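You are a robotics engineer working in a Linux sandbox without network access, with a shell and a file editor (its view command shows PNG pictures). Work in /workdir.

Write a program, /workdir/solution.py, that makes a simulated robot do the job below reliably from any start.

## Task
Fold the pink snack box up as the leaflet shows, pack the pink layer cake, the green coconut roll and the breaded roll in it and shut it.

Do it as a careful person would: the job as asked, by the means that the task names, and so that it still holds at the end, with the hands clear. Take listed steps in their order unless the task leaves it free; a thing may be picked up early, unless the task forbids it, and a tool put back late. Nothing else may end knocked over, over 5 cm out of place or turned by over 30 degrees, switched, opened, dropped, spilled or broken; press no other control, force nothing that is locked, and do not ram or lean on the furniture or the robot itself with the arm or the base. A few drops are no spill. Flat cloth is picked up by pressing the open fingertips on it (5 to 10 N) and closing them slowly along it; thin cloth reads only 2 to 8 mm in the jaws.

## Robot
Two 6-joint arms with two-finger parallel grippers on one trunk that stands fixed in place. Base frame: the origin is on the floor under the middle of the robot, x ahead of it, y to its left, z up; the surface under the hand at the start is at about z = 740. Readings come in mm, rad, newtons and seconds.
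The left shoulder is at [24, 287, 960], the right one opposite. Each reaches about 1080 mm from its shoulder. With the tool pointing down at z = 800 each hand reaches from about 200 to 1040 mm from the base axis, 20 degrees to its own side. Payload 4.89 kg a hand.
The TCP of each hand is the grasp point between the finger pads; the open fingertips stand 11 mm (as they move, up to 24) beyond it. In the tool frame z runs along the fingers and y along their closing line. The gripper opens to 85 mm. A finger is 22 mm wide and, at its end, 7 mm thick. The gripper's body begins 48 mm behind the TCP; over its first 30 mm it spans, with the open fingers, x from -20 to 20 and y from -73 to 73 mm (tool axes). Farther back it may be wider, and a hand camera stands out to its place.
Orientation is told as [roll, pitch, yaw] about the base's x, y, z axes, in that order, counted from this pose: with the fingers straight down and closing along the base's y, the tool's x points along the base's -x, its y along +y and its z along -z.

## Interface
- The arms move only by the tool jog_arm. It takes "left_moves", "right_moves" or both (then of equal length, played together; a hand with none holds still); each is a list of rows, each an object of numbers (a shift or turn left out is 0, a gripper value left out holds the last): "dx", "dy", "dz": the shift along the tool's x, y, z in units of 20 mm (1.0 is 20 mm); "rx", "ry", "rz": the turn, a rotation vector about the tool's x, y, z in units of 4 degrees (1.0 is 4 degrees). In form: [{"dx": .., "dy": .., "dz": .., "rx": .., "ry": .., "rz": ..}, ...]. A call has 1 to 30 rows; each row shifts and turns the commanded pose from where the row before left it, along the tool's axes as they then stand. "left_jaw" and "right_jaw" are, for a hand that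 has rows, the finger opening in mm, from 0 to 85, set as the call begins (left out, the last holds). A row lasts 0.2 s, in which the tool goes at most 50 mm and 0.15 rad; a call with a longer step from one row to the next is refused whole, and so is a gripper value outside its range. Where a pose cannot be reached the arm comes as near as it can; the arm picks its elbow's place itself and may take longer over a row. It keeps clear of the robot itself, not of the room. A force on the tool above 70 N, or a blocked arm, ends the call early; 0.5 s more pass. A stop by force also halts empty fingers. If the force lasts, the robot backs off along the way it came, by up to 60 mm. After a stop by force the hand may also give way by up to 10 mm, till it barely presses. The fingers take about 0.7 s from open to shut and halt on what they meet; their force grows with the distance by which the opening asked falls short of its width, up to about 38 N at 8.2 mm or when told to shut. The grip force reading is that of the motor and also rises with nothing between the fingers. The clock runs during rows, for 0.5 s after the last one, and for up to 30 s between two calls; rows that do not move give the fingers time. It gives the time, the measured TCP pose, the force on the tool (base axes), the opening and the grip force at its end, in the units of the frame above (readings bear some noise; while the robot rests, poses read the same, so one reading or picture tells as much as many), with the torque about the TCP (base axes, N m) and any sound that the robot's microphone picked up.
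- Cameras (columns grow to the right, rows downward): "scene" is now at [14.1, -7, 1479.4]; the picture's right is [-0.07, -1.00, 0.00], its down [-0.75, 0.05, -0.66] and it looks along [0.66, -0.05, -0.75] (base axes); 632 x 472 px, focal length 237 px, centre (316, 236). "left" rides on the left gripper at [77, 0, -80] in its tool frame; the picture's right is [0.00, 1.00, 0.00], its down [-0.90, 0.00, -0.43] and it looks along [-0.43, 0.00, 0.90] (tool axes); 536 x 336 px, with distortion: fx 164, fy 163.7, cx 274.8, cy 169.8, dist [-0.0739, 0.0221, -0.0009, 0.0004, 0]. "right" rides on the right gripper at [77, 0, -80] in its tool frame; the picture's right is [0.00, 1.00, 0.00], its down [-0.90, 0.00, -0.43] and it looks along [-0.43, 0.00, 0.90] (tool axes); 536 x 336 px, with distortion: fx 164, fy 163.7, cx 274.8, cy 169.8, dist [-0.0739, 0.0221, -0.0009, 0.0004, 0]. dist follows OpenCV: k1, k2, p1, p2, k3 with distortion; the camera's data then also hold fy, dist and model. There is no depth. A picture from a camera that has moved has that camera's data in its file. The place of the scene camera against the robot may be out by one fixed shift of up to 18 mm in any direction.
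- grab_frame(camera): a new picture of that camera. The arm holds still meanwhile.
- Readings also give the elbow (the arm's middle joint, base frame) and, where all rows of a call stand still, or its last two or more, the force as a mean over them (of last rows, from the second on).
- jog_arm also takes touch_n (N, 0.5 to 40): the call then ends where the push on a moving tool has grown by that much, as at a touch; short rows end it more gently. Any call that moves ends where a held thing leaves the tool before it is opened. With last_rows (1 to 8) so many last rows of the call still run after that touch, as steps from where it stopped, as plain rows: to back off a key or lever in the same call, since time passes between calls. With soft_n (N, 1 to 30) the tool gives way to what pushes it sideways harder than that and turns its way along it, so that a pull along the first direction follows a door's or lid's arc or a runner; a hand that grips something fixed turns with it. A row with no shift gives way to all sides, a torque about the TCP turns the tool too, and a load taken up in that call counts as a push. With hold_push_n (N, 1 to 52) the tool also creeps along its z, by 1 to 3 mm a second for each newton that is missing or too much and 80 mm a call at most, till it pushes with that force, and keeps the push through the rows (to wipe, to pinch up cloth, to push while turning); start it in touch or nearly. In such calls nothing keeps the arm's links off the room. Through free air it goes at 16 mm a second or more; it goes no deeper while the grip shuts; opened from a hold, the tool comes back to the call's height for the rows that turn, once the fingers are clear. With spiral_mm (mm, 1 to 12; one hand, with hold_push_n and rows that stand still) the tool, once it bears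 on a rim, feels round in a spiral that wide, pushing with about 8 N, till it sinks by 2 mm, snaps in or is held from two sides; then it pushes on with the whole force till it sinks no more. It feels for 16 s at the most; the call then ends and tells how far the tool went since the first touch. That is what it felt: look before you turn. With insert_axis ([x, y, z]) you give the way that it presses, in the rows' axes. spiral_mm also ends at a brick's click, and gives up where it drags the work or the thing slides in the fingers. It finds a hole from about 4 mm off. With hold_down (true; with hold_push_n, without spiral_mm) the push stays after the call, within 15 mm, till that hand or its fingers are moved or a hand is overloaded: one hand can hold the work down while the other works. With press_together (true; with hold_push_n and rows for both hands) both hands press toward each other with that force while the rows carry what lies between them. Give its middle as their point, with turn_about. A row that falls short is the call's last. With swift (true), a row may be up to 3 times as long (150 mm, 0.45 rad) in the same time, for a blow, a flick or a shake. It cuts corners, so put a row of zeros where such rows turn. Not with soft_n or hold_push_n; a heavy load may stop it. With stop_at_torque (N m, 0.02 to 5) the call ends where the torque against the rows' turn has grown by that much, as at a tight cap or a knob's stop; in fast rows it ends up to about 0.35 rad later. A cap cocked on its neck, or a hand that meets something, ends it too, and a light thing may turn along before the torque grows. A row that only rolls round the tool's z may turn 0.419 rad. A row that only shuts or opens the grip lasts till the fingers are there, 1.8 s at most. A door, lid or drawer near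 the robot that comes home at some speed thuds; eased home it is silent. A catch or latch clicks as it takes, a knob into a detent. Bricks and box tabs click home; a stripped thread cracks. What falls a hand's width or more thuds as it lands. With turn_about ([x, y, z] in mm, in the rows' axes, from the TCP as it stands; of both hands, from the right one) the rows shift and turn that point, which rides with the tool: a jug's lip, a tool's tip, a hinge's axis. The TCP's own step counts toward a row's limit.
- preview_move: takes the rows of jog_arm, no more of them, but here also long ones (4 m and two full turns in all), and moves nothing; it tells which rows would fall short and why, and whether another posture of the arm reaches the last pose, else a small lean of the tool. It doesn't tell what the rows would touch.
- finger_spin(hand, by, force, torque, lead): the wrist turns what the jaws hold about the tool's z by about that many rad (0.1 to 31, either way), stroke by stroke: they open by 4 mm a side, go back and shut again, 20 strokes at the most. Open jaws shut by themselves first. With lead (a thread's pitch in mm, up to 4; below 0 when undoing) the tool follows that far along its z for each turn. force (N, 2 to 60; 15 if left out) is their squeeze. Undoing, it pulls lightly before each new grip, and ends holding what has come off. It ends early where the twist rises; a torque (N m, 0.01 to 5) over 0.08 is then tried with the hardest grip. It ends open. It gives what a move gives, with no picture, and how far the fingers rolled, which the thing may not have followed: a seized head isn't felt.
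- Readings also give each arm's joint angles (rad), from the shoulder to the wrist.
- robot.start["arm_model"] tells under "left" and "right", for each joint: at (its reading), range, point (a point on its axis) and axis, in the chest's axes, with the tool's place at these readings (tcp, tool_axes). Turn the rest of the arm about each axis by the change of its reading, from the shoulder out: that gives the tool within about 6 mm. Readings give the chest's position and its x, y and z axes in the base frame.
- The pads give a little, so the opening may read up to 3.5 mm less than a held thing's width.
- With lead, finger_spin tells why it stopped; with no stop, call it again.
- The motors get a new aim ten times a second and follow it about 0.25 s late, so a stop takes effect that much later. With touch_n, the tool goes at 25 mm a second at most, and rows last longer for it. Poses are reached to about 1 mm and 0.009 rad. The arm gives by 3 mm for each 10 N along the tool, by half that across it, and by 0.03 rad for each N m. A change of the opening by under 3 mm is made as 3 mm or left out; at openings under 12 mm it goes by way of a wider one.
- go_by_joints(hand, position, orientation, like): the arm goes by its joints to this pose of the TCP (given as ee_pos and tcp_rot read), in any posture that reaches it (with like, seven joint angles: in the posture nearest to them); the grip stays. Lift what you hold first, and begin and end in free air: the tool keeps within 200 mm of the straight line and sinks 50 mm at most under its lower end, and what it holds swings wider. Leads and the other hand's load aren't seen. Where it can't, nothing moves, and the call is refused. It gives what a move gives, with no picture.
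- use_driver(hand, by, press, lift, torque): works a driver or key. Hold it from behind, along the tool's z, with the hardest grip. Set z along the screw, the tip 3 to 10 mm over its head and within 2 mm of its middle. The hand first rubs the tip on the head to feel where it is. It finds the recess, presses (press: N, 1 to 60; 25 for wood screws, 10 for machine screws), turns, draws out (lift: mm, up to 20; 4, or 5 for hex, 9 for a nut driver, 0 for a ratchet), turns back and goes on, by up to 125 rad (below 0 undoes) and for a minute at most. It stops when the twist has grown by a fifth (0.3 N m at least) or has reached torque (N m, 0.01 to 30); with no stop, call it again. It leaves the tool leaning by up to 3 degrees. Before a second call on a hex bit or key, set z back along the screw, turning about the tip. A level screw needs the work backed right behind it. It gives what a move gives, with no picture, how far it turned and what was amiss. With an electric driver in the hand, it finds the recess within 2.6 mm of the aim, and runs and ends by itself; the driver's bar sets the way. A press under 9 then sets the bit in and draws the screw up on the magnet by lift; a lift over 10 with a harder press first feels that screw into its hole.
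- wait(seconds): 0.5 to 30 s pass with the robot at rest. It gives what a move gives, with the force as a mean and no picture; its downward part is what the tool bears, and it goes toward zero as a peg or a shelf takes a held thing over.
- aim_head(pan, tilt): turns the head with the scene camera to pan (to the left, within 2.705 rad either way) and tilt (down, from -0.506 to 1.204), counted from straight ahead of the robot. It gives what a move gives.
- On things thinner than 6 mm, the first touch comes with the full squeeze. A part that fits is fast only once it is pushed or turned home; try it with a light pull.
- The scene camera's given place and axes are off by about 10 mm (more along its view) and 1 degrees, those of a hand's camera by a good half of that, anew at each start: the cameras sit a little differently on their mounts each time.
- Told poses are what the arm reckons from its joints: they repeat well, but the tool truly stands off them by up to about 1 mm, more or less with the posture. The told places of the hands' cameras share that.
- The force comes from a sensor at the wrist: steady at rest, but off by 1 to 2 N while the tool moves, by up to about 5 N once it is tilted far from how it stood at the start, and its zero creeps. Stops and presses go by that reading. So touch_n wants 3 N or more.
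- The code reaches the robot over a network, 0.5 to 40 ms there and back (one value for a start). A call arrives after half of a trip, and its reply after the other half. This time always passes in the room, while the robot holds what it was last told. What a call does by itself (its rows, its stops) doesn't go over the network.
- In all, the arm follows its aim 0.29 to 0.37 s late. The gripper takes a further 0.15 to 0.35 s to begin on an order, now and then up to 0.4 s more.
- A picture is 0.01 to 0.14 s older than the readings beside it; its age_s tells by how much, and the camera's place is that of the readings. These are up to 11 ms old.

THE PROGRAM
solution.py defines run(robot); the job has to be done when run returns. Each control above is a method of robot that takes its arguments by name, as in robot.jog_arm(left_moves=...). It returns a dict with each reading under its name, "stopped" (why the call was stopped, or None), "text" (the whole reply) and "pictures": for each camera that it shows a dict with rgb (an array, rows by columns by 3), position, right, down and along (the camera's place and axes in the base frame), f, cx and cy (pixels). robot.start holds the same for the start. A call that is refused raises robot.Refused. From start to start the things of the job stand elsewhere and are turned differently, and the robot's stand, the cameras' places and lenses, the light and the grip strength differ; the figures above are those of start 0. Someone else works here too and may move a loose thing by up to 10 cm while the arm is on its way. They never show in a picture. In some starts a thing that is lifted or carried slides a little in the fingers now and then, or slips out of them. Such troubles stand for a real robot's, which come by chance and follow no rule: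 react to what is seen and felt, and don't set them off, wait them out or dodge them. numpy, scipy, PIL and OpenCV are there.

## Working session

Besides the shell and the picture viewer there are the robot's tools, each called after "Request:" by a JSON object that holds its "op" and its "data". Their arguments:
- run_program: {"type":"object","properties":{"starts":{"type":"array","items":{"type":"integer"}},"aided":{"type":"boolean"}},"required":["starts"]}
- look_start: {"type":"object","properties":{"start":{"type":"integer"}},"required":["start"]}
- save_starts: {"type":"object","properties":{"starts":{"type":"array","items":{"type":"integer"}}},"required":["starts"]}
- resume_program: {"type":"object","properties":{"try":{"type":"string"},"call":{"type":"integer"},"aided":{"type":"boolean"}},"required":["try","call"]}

Start 0 reads:
time_s: 0.0
left_ee_pos: [635.5, 123.6, 1012.0]
left_tcp_rot: [0.002, -0.003, -0.002]
left_force: [0.0, 0.0, 0.0]
left_wrist_torque: [0.0, 0.0, 0.0]
left_gripper_width: 85.1
left_finger_force: 0.1
left_joint angles: [0.267, 0.372, 0.0, 1.463, 1.838, 1.573, 0.267]
left_elbow: [207.0, 371.9, 1356.0]
right_ee_pos: [560.3, -324.3, 1050.4]
right_tcp_rot: [0.0, 0.0, 0.0]
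right_force: [0.0, 0.0, 0.0]
right_wrist_torque: [0.0, 0.0, 0.0]
right_gripper_width: 85.1
right_finger_force: 0.1
right_joint angles: [-0.077, 0.024, 0.0, 1.785, 1.81, 1.571, -0.077]
right_elbow: [70.9, -414.0, 1385.1]
chest position: [-0.3, -0.1, 960.1]
chest axes: [[1.0, 0.0, 0.0], [0.0, 1.0, 0.0], [0.0, 0.0, 1.0]]
head pan, tilt: [-0.07, 0.846]
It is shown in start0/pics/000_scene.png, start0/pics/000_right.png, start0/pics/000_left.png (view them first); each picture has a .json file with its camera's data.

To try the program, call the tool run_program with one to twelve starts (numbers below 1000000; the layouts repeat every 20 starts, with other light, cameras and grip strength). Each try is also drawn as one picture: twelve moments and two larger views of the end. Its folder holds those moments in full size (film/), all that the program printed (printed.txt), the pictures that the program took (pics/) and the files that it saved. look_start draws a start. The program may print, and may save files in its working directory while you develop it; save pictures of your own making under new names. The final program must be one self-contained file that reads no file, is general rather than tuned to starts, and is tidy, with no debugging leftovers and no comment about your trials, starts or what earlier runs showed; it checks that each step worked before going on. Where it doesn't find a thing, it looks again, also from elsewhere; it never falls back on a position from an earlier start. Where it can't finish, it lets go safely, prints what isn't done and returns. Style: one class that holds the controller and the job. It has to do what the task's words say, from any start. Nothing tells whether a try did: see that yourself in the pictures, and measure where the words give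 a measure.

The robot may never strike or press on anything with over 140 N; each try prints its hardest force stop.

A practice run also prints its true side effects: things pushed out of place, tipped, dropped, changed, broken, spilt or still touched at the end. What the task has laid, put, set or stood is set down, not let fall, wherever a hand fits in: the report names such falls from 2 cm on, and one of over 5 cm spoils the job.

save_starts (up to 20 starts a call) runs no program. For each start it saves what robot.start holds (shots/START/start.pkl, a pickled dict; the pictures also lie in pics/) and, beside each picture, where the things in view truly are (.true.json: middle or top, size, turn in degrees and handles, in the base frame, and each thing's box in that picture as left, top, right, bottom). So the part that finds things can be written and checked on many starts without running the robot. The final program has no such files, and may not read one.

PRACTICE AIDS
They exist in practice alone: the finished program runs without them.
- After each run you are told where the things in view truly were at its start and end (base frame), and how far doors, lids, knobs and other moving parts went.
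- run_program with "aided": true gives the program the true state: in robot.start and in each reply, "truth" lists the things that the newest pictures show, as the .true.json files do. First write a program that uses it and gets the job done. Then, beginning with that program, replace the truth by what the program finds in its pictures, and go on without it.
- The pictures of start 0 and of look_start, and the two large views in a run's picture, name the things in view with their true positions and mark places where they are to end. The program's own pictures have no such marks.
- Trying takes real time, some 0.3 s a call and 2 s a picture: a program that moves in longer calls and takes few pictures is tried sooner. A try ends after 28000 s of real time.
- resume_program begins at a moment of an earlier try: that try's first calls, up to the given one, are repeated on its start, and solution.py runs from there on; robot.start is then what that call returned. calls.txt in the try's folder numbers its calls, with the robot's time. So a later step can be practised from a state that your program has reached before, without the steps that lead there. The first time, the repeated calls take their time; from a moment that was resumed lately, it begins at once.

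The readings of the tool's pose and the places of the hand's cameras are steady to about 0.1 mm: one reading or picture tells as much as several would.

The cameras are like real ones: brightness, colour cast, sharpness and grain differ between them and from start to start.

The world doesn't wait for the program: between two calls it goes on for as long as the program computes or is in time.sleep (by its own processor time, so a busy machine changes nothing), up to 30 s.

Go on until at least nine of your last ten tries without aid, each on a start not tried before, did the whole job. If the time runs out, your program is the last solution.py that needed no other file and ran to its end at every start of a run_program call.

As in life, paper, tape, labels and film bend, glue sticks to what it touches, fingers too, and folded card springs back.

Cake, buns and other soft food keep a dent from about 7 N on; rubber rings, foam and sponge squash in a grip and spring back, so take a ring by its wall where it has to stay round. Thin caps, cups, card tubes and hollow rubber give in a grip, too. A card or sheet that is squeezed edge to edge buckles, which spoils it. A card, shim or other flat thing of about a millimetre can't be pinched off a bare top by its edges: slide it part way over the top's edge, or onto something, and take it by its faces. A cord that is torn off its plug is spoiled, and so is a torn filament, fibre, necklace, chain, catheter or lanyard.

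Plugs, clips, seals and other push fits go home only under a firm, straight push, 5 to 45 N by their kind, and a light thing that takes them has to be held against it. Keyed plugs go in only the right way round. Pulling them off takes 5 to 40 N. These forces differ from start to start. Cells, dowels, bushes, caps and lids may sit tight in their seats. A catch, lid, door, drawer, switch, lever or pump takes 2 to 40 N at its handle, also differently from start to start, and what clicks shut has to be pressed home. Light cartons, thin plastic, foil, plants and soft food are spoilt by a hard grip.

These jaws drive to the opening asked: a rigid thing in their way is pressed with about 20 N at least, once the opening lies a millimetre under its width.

```bash
cd /workdir && ls -laR . | head -50 && cat start0/pics/*.json
```

```text
.:
total 16
drwxr-xr-x  4 agent agent 4096 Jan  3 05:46 .
drwxr-xr-x 22 root  root  4096 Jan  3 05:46 ..
drwxr-xr-x  2 agent agent 4096 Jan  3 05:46 pics
drwxr-xr-x  3 agent agent 4096 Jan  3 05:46 start0

./pics:
total 8
drwxr-xr-x 2 agent agent 4096 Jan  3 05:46 .
drwxr-xr-x 4 agent agent 4096 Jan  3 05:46 ..

./start0:
total 12
drwxr-xr-x 3 agent agent 4096 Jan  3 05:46 .
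drwxr-xr-x 4 agent agent 4096 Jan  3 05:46 ..
drwxr-xr-x 2 agent agent 4096 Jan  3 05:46 pics

./start0/pics:
total 1008
drwxr-xr-x 2 agent agent   4096 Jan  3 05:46 .
drwxr-xr-x 3 agent agent   4096 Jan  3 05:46 ..
-rw-r--r-- 1 agent agent    272 Jan  1  1970 000_left.json
-rw-r--r-- 1 agent agent 253412 Jan  1  1970 000_left.png
-rw-r--r-- 1 agent agent    273 Jan  1  1970 000_right.json
-rw-r--r-- 1 agent agent 262462 Jan  1  1970 000_right.png
-rw-r--r-- 1 agent agent    194 Jan  1  1970 000_scene.json
-rw-r--r-- 1 agent agent 489353 Jan  1  1970 000_scene.png
{"position": [558.0, 124.2, 1090.6], "right": [0.0001, 1.0, 0.0017], "down": [0.9016, -0.0008, 0.4324], "along": [0.4324, 0.0014, -0.9016], "f": 164.0, "cx": 274.8, "cy": 169.8, "fy": 163.7, "dist": [-0.0739, 0.0221, -0.0009, 0.0004, 0], "model": "radial", "age_s": 0.021}{"position": [484.6, -324.4, 1131.0], "right": [-0.0005, 1.0, 0.0007], "down": [0.9025, 0.0001, 0.4306], "along": [0.4306, 0.0008, -0.9025], "f": 164.0, "cx": 274.8, "cy": 169.8, "fy": 163.7, "dist": [-0.0739, 0.0221, -0.0009, 0.0004, 0], "model": "radial", "age_s": 0.047}{"position": [14.1, -7.0, 1479.4], "right": [-0.0692, -0.9976, 0.0], "down": [-0.7469, 0.0518, -0.663], "along": [0.6614, -0.0458, -0.7487], "f": 236.6, "cx": 316.0, "cy": 236.0, "age_s": 0.042}
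```

View /workdir/start0/pics/000_scene.png

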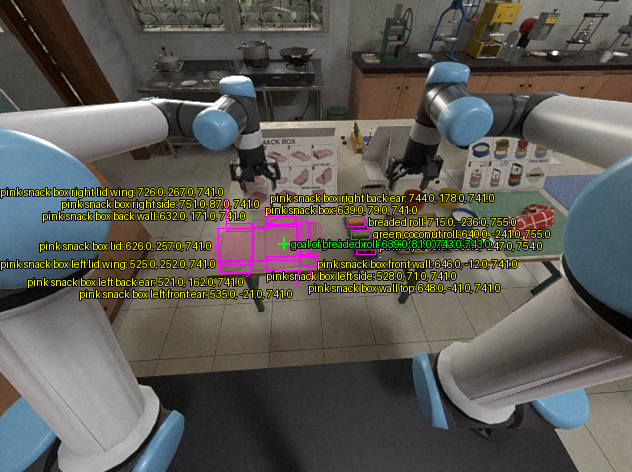

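View /workdir/start0/pics/000_left.png

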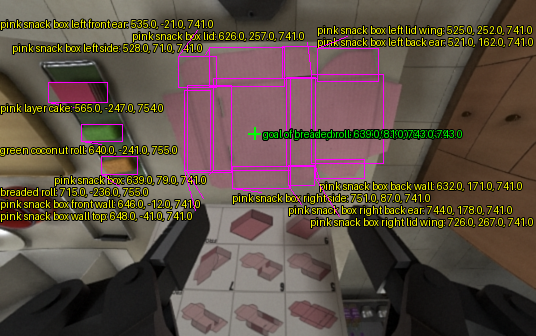

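View /workdir/start0/pics/000_right.png

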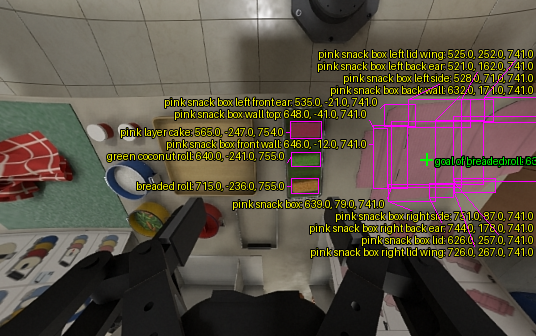

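Request:
{"op": "save_starts", "data": {"starts": [0,1,2,3,4,5,6,7,8,9,10,11,12,13,14,15,16,17,18,19]}}

```text
shots/0: start.pkl, pics/000_scene.true.json, pics/000_right.true.json, pics/000_left.true.json
shots/1: start.pkl, pics/000_scene.true.json, pics/000_right.true.json, pics/000_left.true.json
shots/2: start.pkl, pics/000_scene.true.json, pics/000_right.true.json, pics/000_left.true.json
shots/3: start.pkl, pics/000_scene.true.json, pics/000_right.true.json, pics/000_left.true.json
shots/4: start.pkl, pics/000_scene.true.json, pics/000_right.true.json, pics/000_left.true.json
shots/5: start.pkl, pics/000_scene.true.json, pics/000_right.true.json, pics/000_left.true.json
shots/6: start.pkl, pics/000_scene.true.json, pics/000_right.true.json, pics/000_left.true.json
shots/7: start.pkl, pics/000_scene.true.json, pics/000_right.true.json, pics/000_left.true.json
shots/8: start.pkl, pics/000_scene.true.json, pics/000_right.true.json, pics/000_left.true.json
shots/9: start.pkl, pics/000_scene.true.json, pics/000_right.true.json, pics/000_left.true.json
shots/10: start.pkl, pics/000_scene.true.json, pics/000_right.true.json, pics/000_left.true.json
shots/11: start.pkl, pics/000_scene.true.json, pics/000_right.true.json, pics/000_left.true.json
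shots/12: start.pkl, pics/000_scene.true.json, pics/000_right.true.json, pics/000_left.true.json
shots/13: start.pkl, pics/000_scene.true.json, pics/000_right.true.json, pics/000_left.true.json
shots/14: start.pkl, pics/000_scene.true.json, pics/000_right.true.json, pics/000_left.true.json
shots/15: start.pkl, pics/000_scene.true.json, pics/000_right.true.json, pics/000_left.true.json
shots/16: start.pkl, pics/000_scene.true.json, pics/000_right.true.json, pics/000_left.true.json
shots/17: start.pkl, pics/000_scene.true.json, pics/000_right.true.json, pics/000_left.true.json
shots/18: start.pkl, pics/000_scene.true.json, pics/000_right.true.json, pics/000_left.true.json
shots/19: start.pkl, pics/000_scene.true.json, pics/000_right.true.json, pics/000_left.true.json
```

```bash
cd /workdir && ls shots/0/pics; python3 -c "
import json
d=json.load(open('shots/0/pics/000_scene.true.json'))
print(type(d))
for x in (d if isinstance(d,list) else d.items()): print(x)
"; python3 -c "
import pickle
d=pickle.load(open('shots/0/start.pkl','rb'))
for k,v in d.items():
    if k!='pictures': print(k, repr(v))
print({k:{a:(b if a!='rgb' else b.shape) for a,b in v.items()} for k,v in d['pictures'].items()})
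"; nproc; free -g; python3 -V; pip list 2>/dev/null
```

```text
000_left.json
000_left.png
000_left.true.json
000_right.json
000_right.png
000_right.true.json
000_scene.json
000_scene.png
000_scene.true.json
<class 'dict'>
('time_s', 0.0)
('things', [{'name': 'pink snack box', 'centre': [639.0, 79.0, 741.0], 'size': [173.0, 133.0, 3.0], 'yaw': 4.0, 'tilt': 0, 'foot_top_z': [740.0, 743.0], 'box': [265, 224, 300, 260]}, {'name': 'pink layer cake', 'centre': [565.0, -247.0, 754.0], 'size': [66.0, 32.0, 21.0], 'yaw': -90.0, 'tilt': 0, 'foot_top_z': [744.0, 765.0], 'box': [356, 244, 375, 254]}, {'name': 'pink snack box inside', 'top': [639.0, 81.0, 743.0], 'size': [146.0, 96.0], 'yaw': 4.0}, {'name': 'green coconut roll', 'centre': [640.0, -241.0, 755.0], 'size': [72.0, 30.0, 22.0], 'yaw': -86.0, 'tilt': 0, 'foot_top_z': [744.0, 766.0], 'box': [351, 230, 369, 239]}, {'name': 'breaded roll', 'centre': [715.0, -236.0, 755.0], 'size': [70.0, 32.0, 22.0], 'yaw': -82.0, 'tilt': 0, 'foot_top_z': [744.0, 766.0], 'box': [347, 217, 364, 226]}, {'name': 'pink snack box back wall', 'centre': [632.0, 171.0, 741.0], 'moves': 'turns', 'axis': [1.0, 0.07, 0.0], 'pivot': [634.0, 145.0, 741.0], 'now': -0.0, 'shut_open': [90.0, 0.0], 'box': [252, 227, 265, 261]}, {'name': 'pink snack box left side', 'centre': [528.0, 71.0, 741.0], 'moves': 'turns', 'axis': [-0.07, 1.0, 0.0], 'pivot': [553.0, 73.0, 741.0], 'now': -0.0, 'shut_open': [90.0, 0.0], 'box': [266, 256, 301, 270]}, {'name': 'pink snack box left back ear', 'centre': [521.0, 162.0, 741.0], 'handles': [[530.0, 184.0, 741.0]], 'moves': 'turns', 'axis': [1.0, 0.07, 0.0], 'pivot': [523.0, 134.0, 741.0], 'now': 0.0, 'shut_open': [90.0, 0.0], 'box': [250, 260, 266, 271]}, {'name': 'pink snack box right side', 'centre': [751.0, 87.0, 741.0], 'moves':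 'turns', 'axis': [0.07, -1.0, 0.0], 'pivot': [726.0, 86.0, 741.0], 'now': -0.0, 'shut_open': [90.0, 0.0], 'box': [266, 216, 296, 226]}, {'name': 'pink snack box right back ear', 'centre': [744.0, 178.0, 741.0], 'handles': [[738.0, 199.0, 741.0]], 'moves': 'turns', 'axis': [1.0, 0.07, 0.0], 'pivot': [746.0, 150.0, 741.0], 'now': 0.0, 'shut_open': [90.0, 0.0], 'box': [253, 219, 266, 228]}, {'name': 'pink snack box lid', 'centre': [626.0, 257.0, 741.0], 'moves': 'turns', 'axis': [1.0, 0.07, 0.0], 'pivot': [631.0, 195.0, 741.0], 'now': -0.0, 'shut_open': [90.0, 0.0], 'box': [218, 228, 253, 264]}, {'name': 'pink snack box front wall', 'centre': [646.0, -12.0, 741.0], 'moves': 'turns', 'axis': [-1.0, -0.07, 0.0], 'pivot': [644.0, 13.0, 741.0], 'now': -0.0, 'shut_open': [90.0, 0.0], 'box': [296, 222, 313, 256]}, {'name': 'pink snack box wall top', 'centre': [648.0, -41.0, 741.0], 'moves': 'turns', 'axis': [-1.0, -0.07, 0.0], 'pivot': [648.0, -37.0, 741.0], 'now': -0.0, 'shut_open': [90.0, 0.0], 'box': [308, 223, 315, 254]}, {'name': 'pink snack box left lid wing', 'centre': [525.0, 252.0, 741.0], 'handles': [[509.0, 263.0, 741.0]], 'moves': 'turns', 'axis': [-0.07, 1.0, 0.0], 'pivot': [544.0, 251.0, 741.0], 'now': 0.0, 'shut_open': [90.0, 0.0], 'box': [220, 260, 250, 272]}, {'name': 'pink snack box right lid wing', 'centre': [726.0, 267.0, 741.0], 'handles': [[741.0, 280.0, 741.0]], 'moves': 'turns', 'axis': [0.07, -1.0, 0.0], 'pivot': [708.0, 263.0, 741.0], 'now': 0.0, 'shut_open': [90.0, 0.0], 'box': [226, 223, 252, 231]}, {'name': 'pink snack box left front ear', 'centre': [535.0, -21.0, 741.0], 'handles': [[547.0, -43.0, 741.0]], 'moves': 'turns', 'axis': [-1.0, -0.07, 0.0], 'pivot': [532.0, 8.0, 741.0], 'now': -0.0, 'shut_open': [90.0, 0.0], 'box': [299, 254, 316, 266]}])
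stopped None
text 'time_s: 0.0\nleft_ee_pos: [635.5, 123.6, 1012.0]\nleft_tcp_rot: [0.002, -0.003, -0.002]\nleft_force: [0.0, 0.0, 0.0]\nleft_wrist_torque: [0.0, 0.0, 0.0]\nleft_gripper_width: 85.1\nleft_finger_force: 0.1\nleft_joint angles: [0.267, 0.372, 0.0, 1.463, 1.838, 1.573, 0.267]\nleft_elbow: [207.0, 371.9, 1356.0]\nright_ee_pos: [560.3, -324.3, 1050.4]\nright_tcp_rot: [0.0, 0.0, 0.0]\nright_force: [0.0, 0.0, 0.0]\nright_wrist_torque: [0.0, 0.0, 0.0]\nright_gripper_width: 85.1\nright_finger_force: 0.1\nright_joint angles: [-0.077, 0.024, 0.0, 1.785, 1.81, 1.571, -0.077]\nright_elbow: [70.9, -414.0, 1385.1]\nchest position: [-0.3, -0.1, 960.1]\nchest axes: [[1.0, 0.0, 0.0], [0.0, 1.0, 0.0], [0.0, 0.0, 1.0]]\nhead pan, tilt: [-0.07, 0.846]'
time_s 0.0
left_ee_pos [635.5, 123.6, 1012.0]
left_tcp_rot [0.002, -0.003, -0.002]
left_force [0.0, 0.0, 0.0]
left_wrist_torque [0.0, 0.0, 0.0]
left_gripper_width 85.1
left_finger_force 0.1
left_joint angles [0.267, 0.372, 0.0, 1.463, 1.838, 1.573, 0.267]
left_elbow [207.0, 371.9, 1356.0]
right_ee_pos [560.3, -324.3, 1050.4]
right_tcp_rot [0.0, 0.0, 0.0]
right_force [0.0, 0.0, 0.0]
right_wrist_torque [0.0, 0.0, 0.0]
right_gripper_width 85.1
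right_finger_force 0.1
right_joint angles [-0.077, 0.024, 0.0, 1.785, 1.81, 1.571, -0.077]
right_elbow [70.9, -414.0, 1385.1]
chest position [-0.3, -0.1, 960.1]
chest axes [[1.0, 0.0, 0.0], [0.0, 1.0, 0.0], [0.0, 0.0, 1.0]]
head pan, tilt [-0.07, 0.846]
arm_model {'left': {'at': [0.26773, 0.37193, 0.0, 1.46293, 1.83713, 1.57237, 0.26669], 'range': [[-2.96706, 2.96706], [-1.65806, 1.95477], [0.0, 0.0], [0.03491, 2.86234], [-1.15192, 4.76475], [-2.96706, 2.96706], [-3.05433, 3.05433]], 'point': [[60.0, 420.0, 0.0], [23.5, 286.9, 0.0], [23.5, 286.9, 0.0], [207.1, 372.4, 395.9], [572.0, 272.3, 293.7], [538.4, 149.8, 293.6], [635.2, 123.4, 193.9]], 'axis': [[0.0, 0.0, -1.0], [0.2645, 0.9644, 0.0], [0.0, 0.0, 0.0], [0.2645, 0.9644, 0.0], [-0.2645, -0.9644, 0.0], [0.9644, -0.2645, 0.0024], [-0.0027, -0.0009, 1.0]], 'slides': [False, False, False, False, False, False, False], 'tcp': [635.5, 123.6, 51.8], 'tool_axes': [[-1.0, 0.001, -0.0027], [0.001, 1.0, 0.0009], [0.0027, 0.0009, -1.0]]}, 'right': {'at': [-0.07732, 0.02443, 0.0, 1.7846, 1.80956, 1.57062, -0.07697], 'range': [[-2.96706, 2.96706], [-1.65806, 1.95477], [0.0, 0.0], [0.03491, 2.86234], [-1.15192, 4.76475], [-2.96706, 2.96706], [-3.05433, 3.05433]], 'point': [[60.0, -420.0, 0.0], [70.7, -282.4, 0.0], [70.7, -282.4, 0.0], [70.9, -413.8, 424.9], [450.7, -443.3, 332.3], [460.5, -316.6, 332.3], [560.3, -324.4, 232.4]], 'axis': [[0.0, 0.0, 1.0], [0.0773, 0.997, 0.0], [0.0, 0.0, 0.0], [0.0773, 0.997, 0.0], [-0.0773, -0.997, 0.0], [-0.997, 0.0773, -0.0006], [0.0006, 0.0002, -1.0]], 'slides': [False, False, False, False, False, False, False], 'tcp': [560.3, -324.3, 90.4], 'tool_axes': [[-1.0, 0.0003, -0.0006], [0.0003, 1.0, 0.0002], [0.0006, 0.0002, -1.0]]}}
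{'scene': {'position': array([  14.1,   -7. , 1479.4]), 'right': array([-0.0692, -0.9976,  0.    ]), 'down': array([-0.7469,  0.0518, -0.663 ]), 'along': array([ 0.6614, -0.0458, -0.7487]), 'f': 236.6, 'cx': 316.0, 'cy': 236.0, 'age_s': 0.042, 'rgb': (472, 632, 3)}, 'right': {'position': array([ 484.6, -324.4, 1131. ]), 'right': array([-5.e-04,  1.e+00,  7.e-04]), 'down': array([9.025e-01, 1.000e-04, 4.306e-01]), 'along': array([ 4.306e-01,  8.000e-04, -9.025e-01]), 'f': 164.0, 'cx': 274.8, 'cy': 169.8, 'fy': 163.7, 'dist': array([-0.0739,  0.0221, -0.0009,  0.0004,  0.    ]), 'model': 'radial', 'age_s': 0.047, 'rgb': (336, 536, 3)}, 'left': {'position': array([ 558. ,  124.2, 1090.6]), 'right': array([1.0e-04, 1.0e+00, 1.7e-03]), 'down': array([ 9.016e-01, -8.000e-04,  4.324e-01]), 'along': array([ 0.4324,  0.0014, -0.9016]), 'f': 164.0, 'cx': 274.8, 'cy': 169.8, 'fy': 163.7, 'dist': array([-0.0739,  0.0221, -0.0009,  0.0004,  0.    ]), 'model': 'radial', 'age_s': 0.021, 'rgb': (336, 536, 3)}}
2
               total        used        free      shared  buff/cache   available
Mem:               3           0           3           0           0           3
Swap:              0           0           0
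Python 3.13.15
```

```bash
cd /workdir && mkdir -p v && python3 -c "
import cv2,numpy,scipy,PIL
print(cv2.__version__,numpy.__version__,scipy.__version__)
im=cv2.imread('shots/0/pics/000_left.png')
cv2.imwrite('v/a.png',cv2.resize(im[::-1,::-1],None,fx=3,fy=3,interpolation=cv2.INTER_CUBIC))
im=cv2.imread('shots/0/pics/000_scene.png')
cv2.imwrite('v/b.png',cv2.resize(im[100:320,180:580],None,fx=4,fy=4,interpolation=cv2.INTER_CUBIC))
"; python3 -c "
import json
for c in ['left','right']:
  d=json.load(open('shots/0/pics/000_%s.true.json'%c))
  for x in d['things']: print(x)
"; python3 -c "import mujoco"; python3 -c "import matplotlib"; python3 -c "import numba"; which gcc g++
```

```text
4.12.0 2.3.5 1.16.1
{'name': 'pink snack box', 'centre': [639.0, 79.0, 741.0], 'size': [173.0, 133.0, 3.0], 'yaw': 4.0, 'tilt': 0, 'foot_top_z': [740.0, 743.0], 'box': [213, 78, 290, 170]}
{'name': 'pink layer cake', 'centre': [565.0, -247.0, 754.0], 'size': [66.0, 32.0, 21.0], 'yaw': -90.0, 'tilt': 0, 'foot_top_z': [744.0, 765.0], 'box': [48, 82, 107, 102]}
{'name': 'pink snack box inside', 'top': [639.0, 81.0, 743.0], 'size': [146.0, 96.0], 'yaw': 4.0}
{'name': 'green coconut roll', 'centre': [640.0, -241.0, 755.0], 'size': [72.0, 30.0, 22.0], 'yaw': -86.0, 'tilt': 0, 'foot_top_z': [744.0, 766.0], 'box': [81, 124, 122, 141]}
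{'name': 'breaded roll', 'centre': [715.0, -236.0, 755.0], 'size': [70.0, 32.0, 22.0], 'yaw': -82.0, 'tilt': 0, 'foot_top_z': [744.0, 766.0], 'box': [101, 156, 137, 174]}
{'name': 'pink snack box back wall', 'centre': [632.0, 171.0, 741.0], 'moves': 'turns', 'axis': [1.0, 0.07, 0.0], 'pivot': [634.0, 145.0, 741.0], 'now': -0.0, 'shut_open': [90.0, 0.0], 'box': [286, 77, 315, 166]}
{'name': 'pink snack box left side', 'centre': [528.0, 71.0, 741.0], 'moves': 'turns', 'axis': [-0.07, 1.0, 0.0], 'pivot': [553.0, 73.0, 741.0], 'now': -0.0, 'shut_open': [90.0, 0.0], 'box': [209, 47, 284, 86]}
{'name': 'pink snack box left back ear', 'centre': [521.0, 162.0, 741.0], 'handles': [[530.0, 184.0, 741.0]], 'moves': 'turns', 'axis': [1.0, 0.07, 0.0], 'pivot': [523.0, 134.0, 741.0], 'now': 0.0, 'shut_open': [90.0, 0.0], 'box': [282, 46, 317, 78]}
{'name': 'pink snack box right side', 'centre': [751.0, 87.0, 741.0], 'moves': 'turns', 'axis': [0.07, -1.0, 0.0], 'pivot': [726.0, 86.0, 741.0], 'now': -0.0, 'shut_open': [90.0, 0.0], 'box': [232, 166, 290, 188]}
{'name': 'pink snack box right back ear', 'centre': [744.0, 178.0, 741.0], 'handles': [[738.0, 199.0, 741.0]], 'moves': 'turns', 'axis': [1.0, 0.07, 0.0], 'pivot': [746.0, 150.0, 741.0], 'now': 0.0, 'shut_open': [90.0, 0.0], 'box': [288, 165, 314, 185]}
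{'name': 'pink snack box lid', 'centre': [626.0, 257.0, 741.0], 'moves': 'turns', 'axis': [1.0, 0.07, 0.0], 'pivot': [631.0, 195.0, 741.0], 'now': -0.0, 'shut_open': [90.0, 0.0], 'box': [311, 74, 383, 163]}
{'name': 'pink snack box front wall', 'centre': [646.0, -12.0, 741.0], 'moves': 'turns', 'axis': [-1.0, -0.07, 0.0], 'pivot': [644.0, 13.0, 741.0], 'now': -0.0, 'shut_open': [90.0, 0.0], 'box': [187, 85, 231, 172]}
{'name': 'pink snack box wall top', 'centre': [648.0, -41.0, 741.0], 'moves': 'turns', 'axis': [-1.0, -0.07, 0.0], 'pivot': [648.0, -37.0, 741.0], 'now': -0.0, 'shut_open': [90.0, 0.0], 'box': [184, 90, 210, 170]}
{'name': 'pink snack box left lid wing', 'centre': [525.0, 252.0, 741.0], 'handles': [[509.0, 263.0, 741.0]], 'moves': 'turns', 'axis': [-0.07, 1.0, 0.0], 'pivot': [544.0, 251.0, 741.0], 'now': 0.0, 'shut_open': [90.0, 0.0], 'box': [317, 48, 378, 81]}
{'name': 'pink snack box right lid wing', 'centre': [726.0, 267.0, 741.0], 'handles': [[741.0, 280.0, 741.0]], 'moves': 'turns', 'axis': [0.07, -1.0, 0.0], 'pivot': [708.0, 263.0, 741.0], 'now': 0.0, 'shut_open': [90.0, 0.0], 'box': [315, 159, 364, 178]}
{'name': 'pink snack box left front ear', 'centre': [535.0, -21.0, 741.0], 'handles': [[547.0, -43.0, 741.0]], 'moves': 'turns', 'axis': [-1.0, -0.07, 0.0], 'pivot': [532.0, 8.0, 741.0], 'now': -0.0, 'shut_open': [90.0, 0.0], 'box': [178, 56, 216, 87]}
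{'name': 'pink snack box', 'centre': [639.0, 79.0, 741.0], 'size': [173.0, 133.0, 3.0], 'yaw': 4.0, 'tilt': 0, 'foot_top_z': [740.0, 743.0], 'box': [391, 121, 461, 187]}
{'name': 'pink layer cake', 'centre': [565.0, -247.0, 754.0], 'size': [66.0, 32.0, 21.0], 'yaw': -90.0, 'tilt': 0, 'foot_top_z': [744.0, 765.0], 'box': [290, 121, 321, 138]}
{'name': 'pink snack box inside', 'top': [639.0, 81.0, 743.0], 'size': [146.0, 96.0], 'yaw': 4.0}
{'name': 'green coconut roll', 'centre': [640.0, -241.0, 755.0], 'size': [72.0, 30.0, 22.0], 'yaw': -86.0, 'tilt': 0, 'foot_top_z': [744.0, 766.0], 'box': [291, 152, 320, 166]}
{'name': 'breaded roll', 'centre': [715.0, -236.0, 755.0], 'size': [70.0, 32.0, 22.0], 'yaw': -82.0, 'tilt': 0, 'foot_top_z': [744.0, 766.0], 'box': [291, 178, 318, 193]}
{'name': 'pink snack box back wall', 'centre': [632.0, 171.0, 741.0], 'moves': 'turns', 'axis': [1.0, 0.07, 0.0], 'pivot': [634.0, 145.0, 741.0], 'now': -0.0, 'shut_open': [90.0, 0.0], 'box': [435, 120, 483, 184]}
{'name': 'pink snack box left side', 'centre': [528.0, 71.0, 741.0], 'moves': 'turns', 'axis': [-0.07, 1.0, 0.0], 'pivot': [553.0, 73.0, 741.0], 'now': -0.0, 'shut_open': [90.0, 0.0], 'box': [408, 99, 470, 127]}
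{'name': 'pink snack box left back ear', 'centre': [521.0, 162.0, 741.0], 'handles': [[530.0, 184.0, 741.0]], 'moves': 'turns', 'axis': [1.0, 0.07, 0.0], 'pivot': [523.0, 134.0, 741.0], 'now': 0.0, 'shut_open': [90.0, 0.0], 'box': [461, 99, 493, 121]}
{'name': 'pink snack box right side', 'centre': [751.0, 87.0, 741.0], 'moves': 'turns', 'axis': [0.07, -1.0, 0.0], 'pivot': [726.0, 86.0, 741.0], 'now': -0.0, 'shut_open': [90.0, 0.0], 'box': [388, 184, 435, 201]}
{'name': 'pink snack box right back ear', 'centre': [744.0, 178.0, 741.0], 'handles': [[738.0, 199.0, 741.0]], 'moves': 'turns', 'axis': [1.0, 0.07, 0.0], 'pivot': [746.0, 150.0, 741.0], 'now': 0.0, 'shut_open': [90.0, 0.0], 'box': [429, 183, 453, 197]}
{'name': 'pink snack box lid', 'centre': [626.0, 257.0, 741.0], 'moves': 'turns', 'axis': [1.0, 0.07, 0.0], 'pivot': [631.0, 195.0, 741.0], 'now': -0.0, 'shut_open': [90.0, 0.0], 'box': [453, 116, 543, 181]}
{'name': 'pink snack box front wall', 'centre': [646.0, -12.0, 741.0], 'moves': 'turns', 'axis': [-1.0, -0.07, 0.0], 'pivot': [644.0, 13.0, 741.0], 'now': -0.0, 'shut_open': [90.0, 0.0], 'box': [373, 125, 407, 188]}
{'name': 'pink snack box wall top', 'centre': [648.0, -41.0, 741.0], 'moves': 'turns', 'axis': [-1.0, -0.07, 0.0], 'pivot': [648.0, -37.0, 741.0], 'now': -0.0, 'shut_open': [90.0, 0.0], 'box': [373, 128, 387, 188]}
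{'name': 'pink snack box left lid wing', 'centre': [525.0, 252.0, 741.0], 'handles': [[509.0, 263.0, 741.0]], 'moves': 'turns', 'axis': [-0.07, 1.0, 0.0], 'pivot': [544.0, 251.0, 741.0], 'now': 0.0, 'shut_open': [90.0, 0.0], 'box': [484, 97, 547, 122]}
{'name': 'pink snack box right lid wing', 'centre': [726.0, 267.0, 741.0], 'handles': [[741.0, 280.0, 741.0]], 'moves': 'turns', 'axis': [0.07, -1.0, 0.0], 'pivot': [708.0, 263.0, 741.0], 'now': 0.0, 'shut_open': [90.0, 0.0], 'box': [454, 178, 495, 192]}
{'name': 'pink snack box left front ear', 'centre': [535.0, -21.0, 741.0], 'handles': [[547.0, -43.0, 741.0]], 'moves': 'turns', 'axis': [-1.0, -0.07, 0.0], 'pivot': [532.0, 8.0, 741.0], 'now': -0.0, 'shut_open': [90.0, 0.0], 'box': [384, 104, 415, 126]}Traceback (most recent call last):
  File "<string>", line 1, in <module>
    import matplotlib
ModuleNotFoundError: No module named 'matplotlib'
Traceback (most recent call last):
  File "<string>", line 1, in <module>
    import numba
ModuleNotFoundError: No module named 'numba'
which: no gcc in (/usr/local/sbin:/usr/local/bin:/usr/sbin:/usr/bin:/sbin:/bin)
which: no g++ in (/usr/local/sbin:/usr/local/bin:/usr/sbin:/usr/bin:/sbin:/bin)
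```

View /workdir/v/a.png

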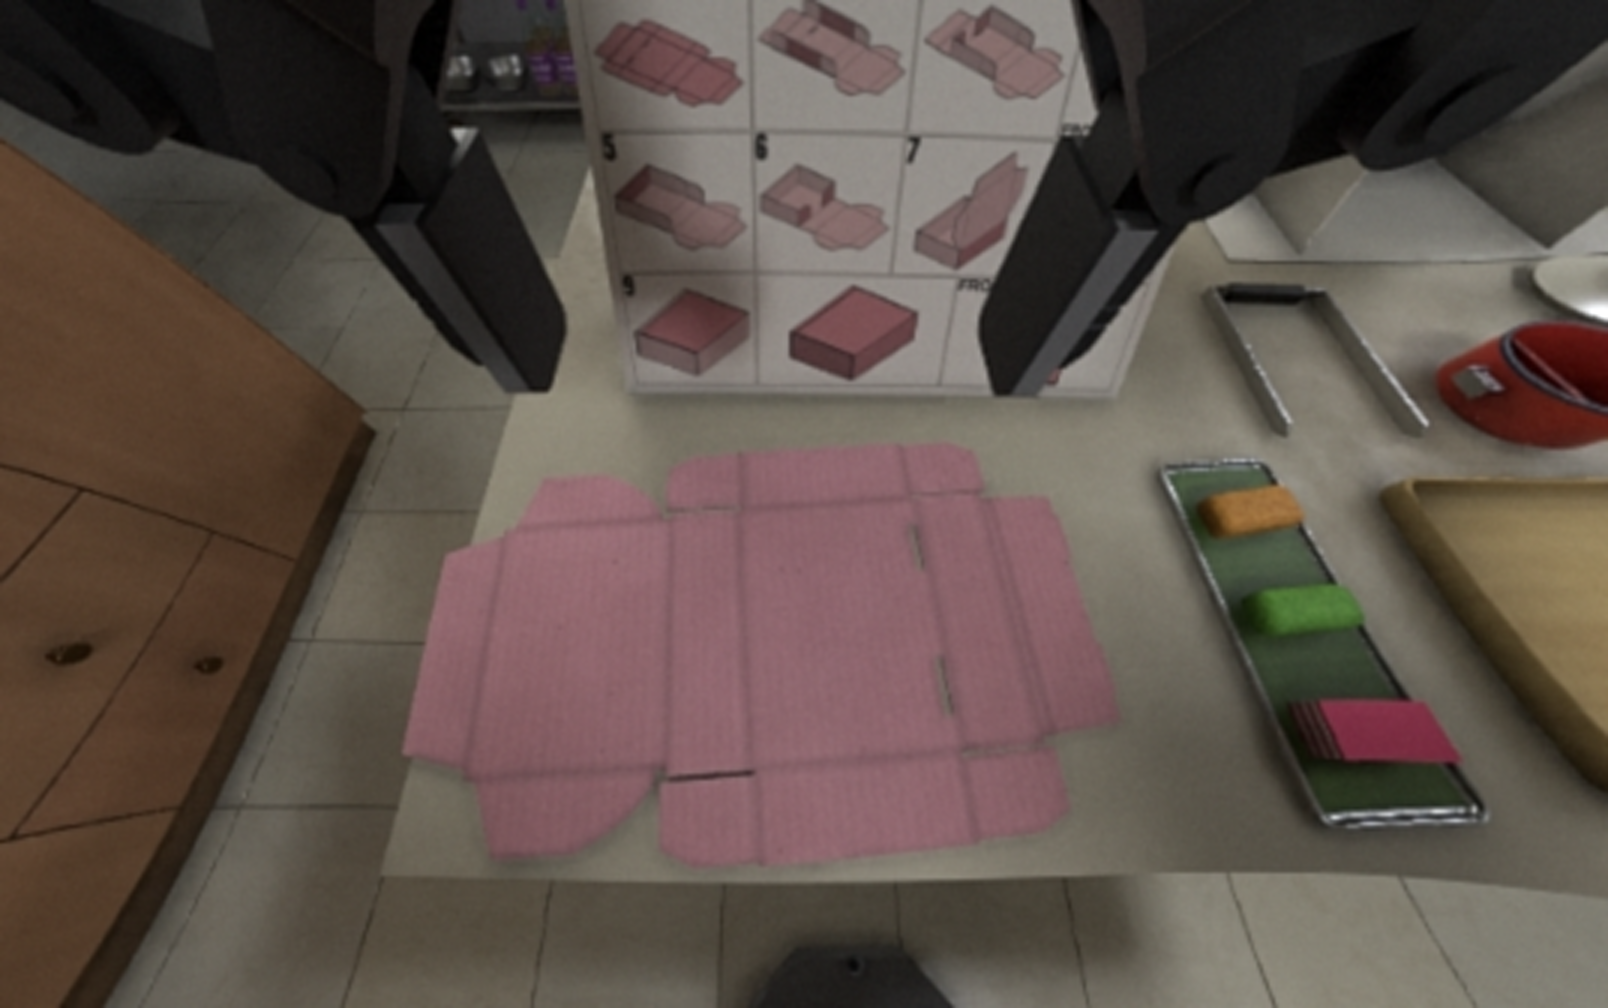

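View /workdir/v/b.png

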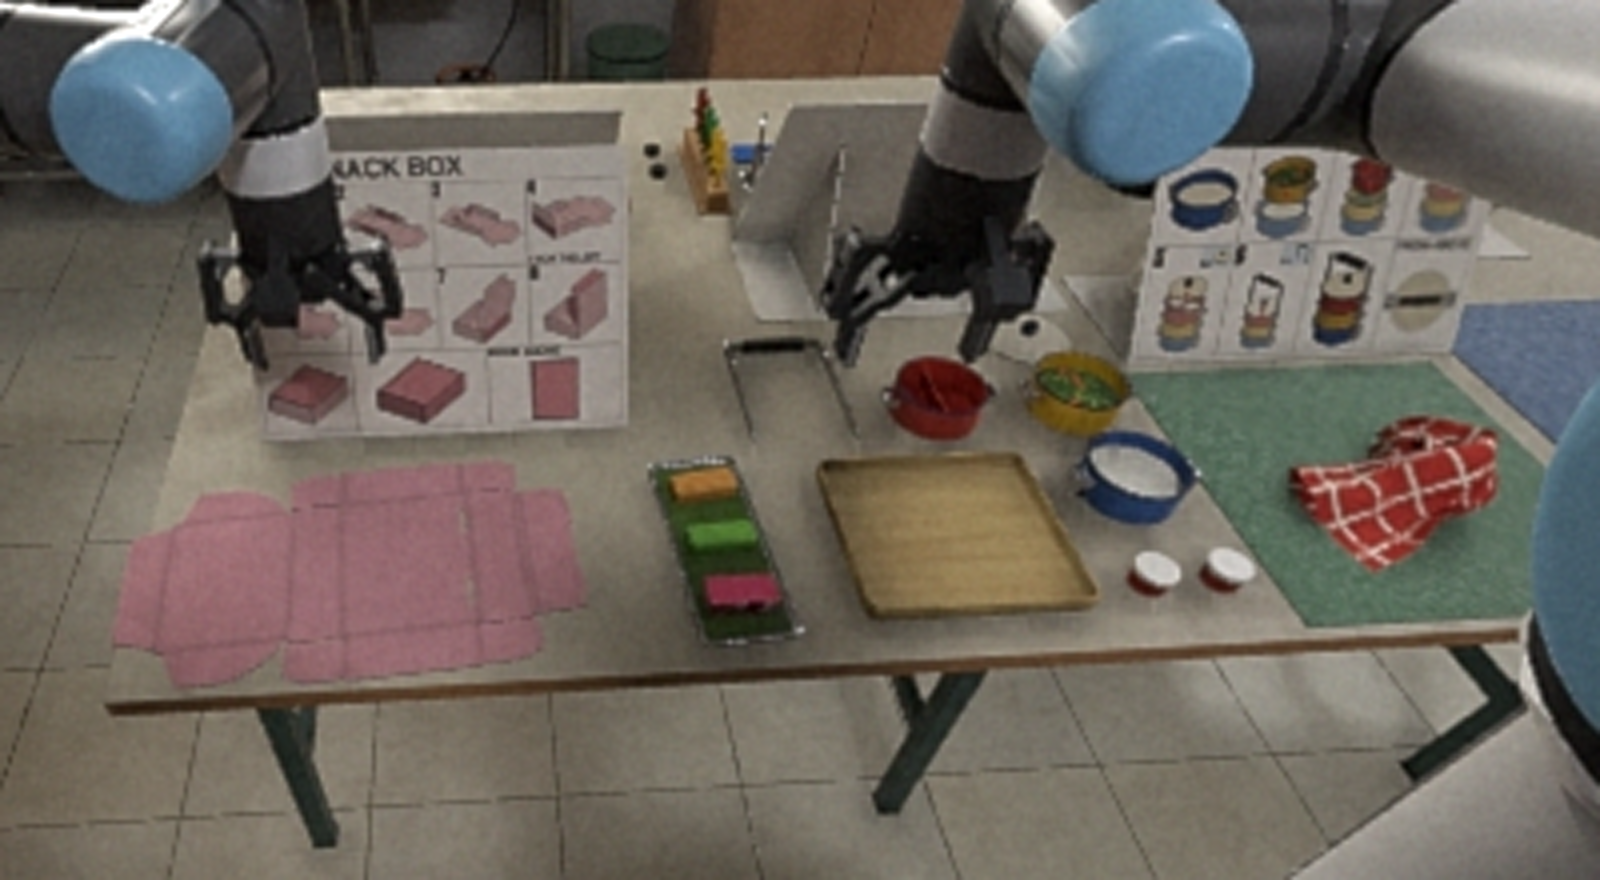

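```bash
cd /workdir && python3 -c "
import json,pickle
for s in range(20):
  T={}
  for c in ['left','right','scene']:
    d=json.load(open('shots/%d/pics/000_%s.true.json'%(s,c)))
    for x in d['things']: T[x['name']]=x
  st=pickle.load(open('shots/%d/start.pkl'%s,'rb'))
  print(s,len(T),[ (T[n]['centre'],T[n]['size'],T[n]['yaw']) for n in ['pink snack box','pink layer cake','green coconut roll','breaded roll']], st['left_ee_pos'],st['right_ee_pos'],st['chest position'])
  print('    ',[n for n in T if n not in globals().get('names',[])]); names=list(T)
import cv2,numpy as np
ims=[cv2.imread('shots/%d/pics/000_scene.png'%s)[90:330,130:530] for s in range(20)]
cv2.imwrite('v/a.png',np.vstack([np.hstack(ims[i*4:i*4+4]) for i in range(5)]))
"; python3 -c "import mujoco; print(mujoco.__version__)"
```

```text
0 16 [([639.0, 79.0, 741.0], [173.0, 133.0, 3.0], 4.0), ([565.0, -247.0, 754.0], [66.0, 32.0, 21.0], -90.0), ([640.0, -241.0, 755.0], [72.0, 30.0, 22.0], -86.0), ([715.0, -236.0, 755.0], [70.0, 32.0, 22.0], -82.0)] [635.5, 123.6, 1012.0] [560.3, -324.3, 1050.4] [-0.3, -0.1, 960.1]
     ['pink snack box', 'pink layer cake', 'pink snack box inside', 'green coconut roll', 'breaded roll', 'pink snack box back wall', 'pink snack box left side', 'pink snack box left back ear', 'pink snack box right side', 'pink snack box right back ear', 'pink snack box lid', 'pink snack box front wall', 'pink snack box wall top', 'pink snack box left lid wing', 'pink snack box right lid wing', 'pink snack box left front ear']
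1 16 [([669.0, 57.0, 741.0], [173.0, 133.0, 3.0], 9.0), ([567.0, -208.0, 754.0], [66.0, 32.0, 21.0], -92.0), ([642.0, -206.0, 755.0], [72.0, 30.0, 22.0], -88.0), ([717.0, -204.0, 755.0], [70.0, 32.0, 22.0], -84.0)] [551.8, 98.1, 1017.5] [560.9, -284.6, 1034.6] [0.0, -0.0, 960.0]
     ['steel cake dish', 'square bamboo tray']
2 16 [([656.0, 70.0, 741.0], [173.0, 133.0, 3.0], -11.0), ([575.0, -205.0, 754.0], [66.0, 32.0, 21.0], -96.0), ([650.0, -207.0, 755.0], [72.0, 30.0, 22.0], -92.0), ([724.0, -209.0, 755.0], [70.0, 32.0, 22.0], -88.0)] [667.1, 224.1, 990.4] [616.3, -380.1, 990.0] [-0.0, 0.2, 960.3]
     ['pink snack box lid flap', 'pink snack box right lid wing', 'pink snack box right side']
3 16 [([628.0, 57.0, 741.0], [173.0, 133.0, 3.0], 28.0), ([580.0, -240.0, 754.0], [66.0, 32.0, 21.0], -94.0), ([655.0, -239.0, 755.0], [72.0, 30.0, 22.0], -90.0), ([730.0, -239.0, 755.0], [70.0, 32.0, 22.0], -86.0)] [536.5, 164.2, 992.4] [517.6, -317.1, 993.5] [-0.1, -0.0, 959.9]
     []
4 16 [([656.0, 20.0, 741.0], [173.0, 133.0, 3.0], 5.0), ([719.0, -253.0, 754.0], [66.0, 32.0, 21.0], 81.0), ([645.0, -247.0, 755.0], [72.0, 30.0, 22.0], 85.0), ([570.0, -241.0, 755.0], [70.0, 32.0, 22.0], 89.0)] [634.0, 186.2, 993.9] [595.7, -433.1, 1066.6] [0.2, 0.0, 960.0]
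     ['leaflet']
5 16 [([655.0, 16.0, 741.0], [173.0, 133.0, 3.0], 29.0), ([562.0, -246.0, 754.0], [66.0, 32.0, 21.0], -98.0), ([636.0, -251.0, 755.0], [72.0, 30.0, 22.0], -94.0), ([711.0, -256.0, 755.0], [70.0, 32.0, 22.0], -90.0)] [554.7, 80.4, 989.0] [640.5, -385.7, 1024.7] [-0.3, -0.0, 960.0]
     ['steel cake dish']
6 16 [([665.0, 69.0, 741.0], [173.0, 133.0, 3.0], 10.0), ([576.0, -213.0, 754.0], [66.0, 32.0, 21.0], -96.0), ([651.0, -216.0, 755.0], [72.0, 30.0, 22.0], -92.0), ([725.0, -219.0, 755.0], [70.0, 32.0, 22.0], -88.0)] [537.3, 159.5, 1056.7] [570.4, -296.8, 1060.6] [-0.1, 0.0, 960.0]
     ['pink snack box left front ear']
7 16 [([654.0, -95.0, 741.0], [173.0, 133.0, 3.0], 0.0), ([757.0, -322.0, 754.0], [66.0, 32.0, 21.0], 90.0), ([682.0, -327.0, 755.0], [72.0, 30.0, 22.0], 94.0), ([607.0, -332.0, 755.0], [70.0, 32.0, 22.0], 98.0)] [558.2, 50.5, 1020.4] [473.5, -366.2, 1007.8] [0.0, -0.0, 959.9]
     ['pink snack box inner wall']
8 16 [([638.0, -8.0, 741.0], [173.0, 133.0, 3.0], 8.0), ([591.0, -257.0, 754.0], [66.0, 32.0, 21.0], -95.0), ([666.0, -258.0, 755.0], [72.0, 30.0, 22.0], -91.0), ([741.0, -260.0, 755.0], [70.0, 32.0, 22.0], -87.0)] [589.3, 69.1, 1052.5] [518.9, -361.2, 987.6] [0.1, 0.2, 960.1]
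     ['square bamboo tray']
9 16 [([652.0, 59.0, 741.0], [173.0, 133.0, 3.0], 8.0), ([561.0, -241.0, 754.0], [66.0, 32.0, 21.0], -92.0), ([636.0, -238.0, 755.0], [72.0, 30.0, 22.0], -88.0), ([711.0, -236.0, 755.0], [70.0, 32.0, 22.0], -84.0)] [553.8, 89.1, 1058.5] [463.2, -374.6, 1021.2] [-0.1, -0.0, 959.9]
     ['pink snack box front wall', 'pink snack box wall top', 'pink snack box right side']
10 16 [([673.0, 30.0, 741.0], [173.0, 133.0, 3.0], 5.0), ([585.0, -215.0, 754.0], [66.0, 32.0, 21.0], -100.0), ([660.0, -223.0, 755.0], [72.0, 30.0, 22.0], -96.0), ([735.0, -231.0, 755.0], [70.0, 32.0, 22.0], -92.0)] [534.8, 168.7, 1005.4] [490.9, -270.0, 1071.8] [0.0, 0.1, 959.9]
     ['pink snack box lid flap', 'pink snack box right lid wing', 'pink snack box right back ear']
11 16 [([668.0, 47.0, 741.0], [173.0, 133.0, 3.0], -1.0), ([594.0, -227.0, 754.0], [66.0, 32.0, 21.0], -85.0), ([669.0, -215.0, 755.0], [72.0, 30.0, 22.0], -81.0), ([743.0, -204.0, 755.0], [70.0, 32.0, 22.0], -77.0)] [680.4, 196.7, 1022.4] [509.8, -345.7, 1080.1] [0.1, 0.0, 959.8]
     ['pink snack box right side', 'leaflet']
12 16 [([620.0, 7.0, 741.0], [173.0, 133.0, 3.0], -3.0), ([563.0, -265.0, 754.0], [66.0, 32.0, 21.0], -90.0), ([638.0, -260.0, 755.0], [72.0, 30.0, 22.0], -86.0), ([713.0, -255.0, 755.0], [70.0, 32.0, 22.0], -82.0)] [656.2, 70.7, 996.6] [593.7, -428.9, 1019.6] [-0.0, 0.0, 960.0]
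     ['square bamboo tray', 'pink snack box right front ear']
13 16 [([649.0, 43.0, 741.0], [173.0, 133.0, 3.0], 16.0), ([586.0, -201.0, 754.0], [66.0, 32.0, 21.0], -103.0), ([660.0, -213.0, 755.0], [72.0, 30.0, 22.0], -99.0), ([734.0, -226.0, 755.0], [70.0, 32.0, 22.0], -95.0)] [612.5, 203.7, 994.2] [552.1, -366.8, 1079.9] [0.1, 0.0, 960.0]
     ['pink snack box lid flap']
14 16 [([707.0, -29.0, 741.0], [173.0, 133.0, 3.0], -7.0), ([616.0, -296.0, 754.0], [66.0, 32.0, 21.0], -104.0), ([690.0, -309.0, 755.0], [72.0, 30.0, 22.0], -100.0), ([764.0, -322.0, 755.0], [70.0, 32.0, 22.0], -96.0)] [551.2, 102.8, 1030.0] [601.1, -526.0, 1038.6] [-0.1, -0.1, 960.0]
     ['pink snack box left front ear', 'sambal pot', 'steel cake dish']
15 16 [([673.0, -37.0, 741.0], [173.0, 133.0, 3.0], -5.0), ([617.0, -308.0, 754.0], [66.0, 32.0, 21.0], -93.0), ([692.0, -307.0, 755.0], [72.0, 30.0, 22.0], -89.0), ([767.0, -305.0, 755.0], [70.0, 32.0, 22.0], -85.0)] [557.4, 58.0, 1022.6] [523.4, -352.6, 984.0] [-0.0, 0.0, 960.2]
     ['pink snack box inner wall', 'pink snack box wall top']
16 16 [([618.0, 28.0, 741.0], [173.0, 133.0, 3.0], -20.0), ([605.0, -233.0, 754.0], [66.0, 32.0, 21.0], -93.0), ([680.0, -231.0, 755.0], [72.0, 30.0, 22.0], -89.0), ([755.0, -229.0, 755.0], [70.0, 32.0, 22.0], -85.0)] [547.3, 122.9, 1056.0] [484.6, -343.8, 1055.0] [0.0, -0.0, 960.0]
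     ['square bamboo tray', 'pink snack box right back ear']
17 16 [([630.0, 43.0, 741.0], [173.0, 133.0, 3.0], -18.0), ([583.0, -237.0, 754.0], [66.0, 32.0, 21.0], -93.0), ([658.0, -236.0, 755.0], [72.0, 30.0, 22.0], -89.0), ([733.0, -236.0, 755.0], [70.0, 32.0, 22.0], -85.0)] [546.6, 125.2, 988.4] [711.7, -344.9, 1000.2] [0.1, -0.2, 960.0]
     ['steel cake dish']
18 16 [([662.0, 69.0, 741.0], [173.0, 133.0, 3.0], 15.0), ([561.0, -222.0, 754.0], [66.0, 32.0, 21.0], -94.0), ([637.0, -222.0, 755.0], [72.0, 30.0, 22.0], -90.0), ([711.0, -222.0, 755.0], [70.0, 32.0, 22.0], -86.0)] [551.0, 103.6, 1053.1] [637.3, -399.5, 996.5] [0.0, -0.0, 960.1]
     ['red tin', 'sambal pot']
19 16 [([595.0, 20.0, 741.0], [173.0, 133.0, 3.0], 2.0), ([575.0, -220.0, 754.0], [66.0, 32.0, 21.0], -97.0), ([650.0, -224.0, 755.0], [72.0, 30.0, 22.0], -93.0), ([725.0, -228.0, 755.0], [70.0, 32.0, 22.0], -89.0)] [546.2, 126.6, 1013.4] [590.0, -317.9, 1005.5] [0.1, -0.1, 960.3]
     ['pink snack box right back ear', 'pink snack box lid flap', 'pink snack box right lid wing', 'pink snack box inner wall']
3.10.0
```

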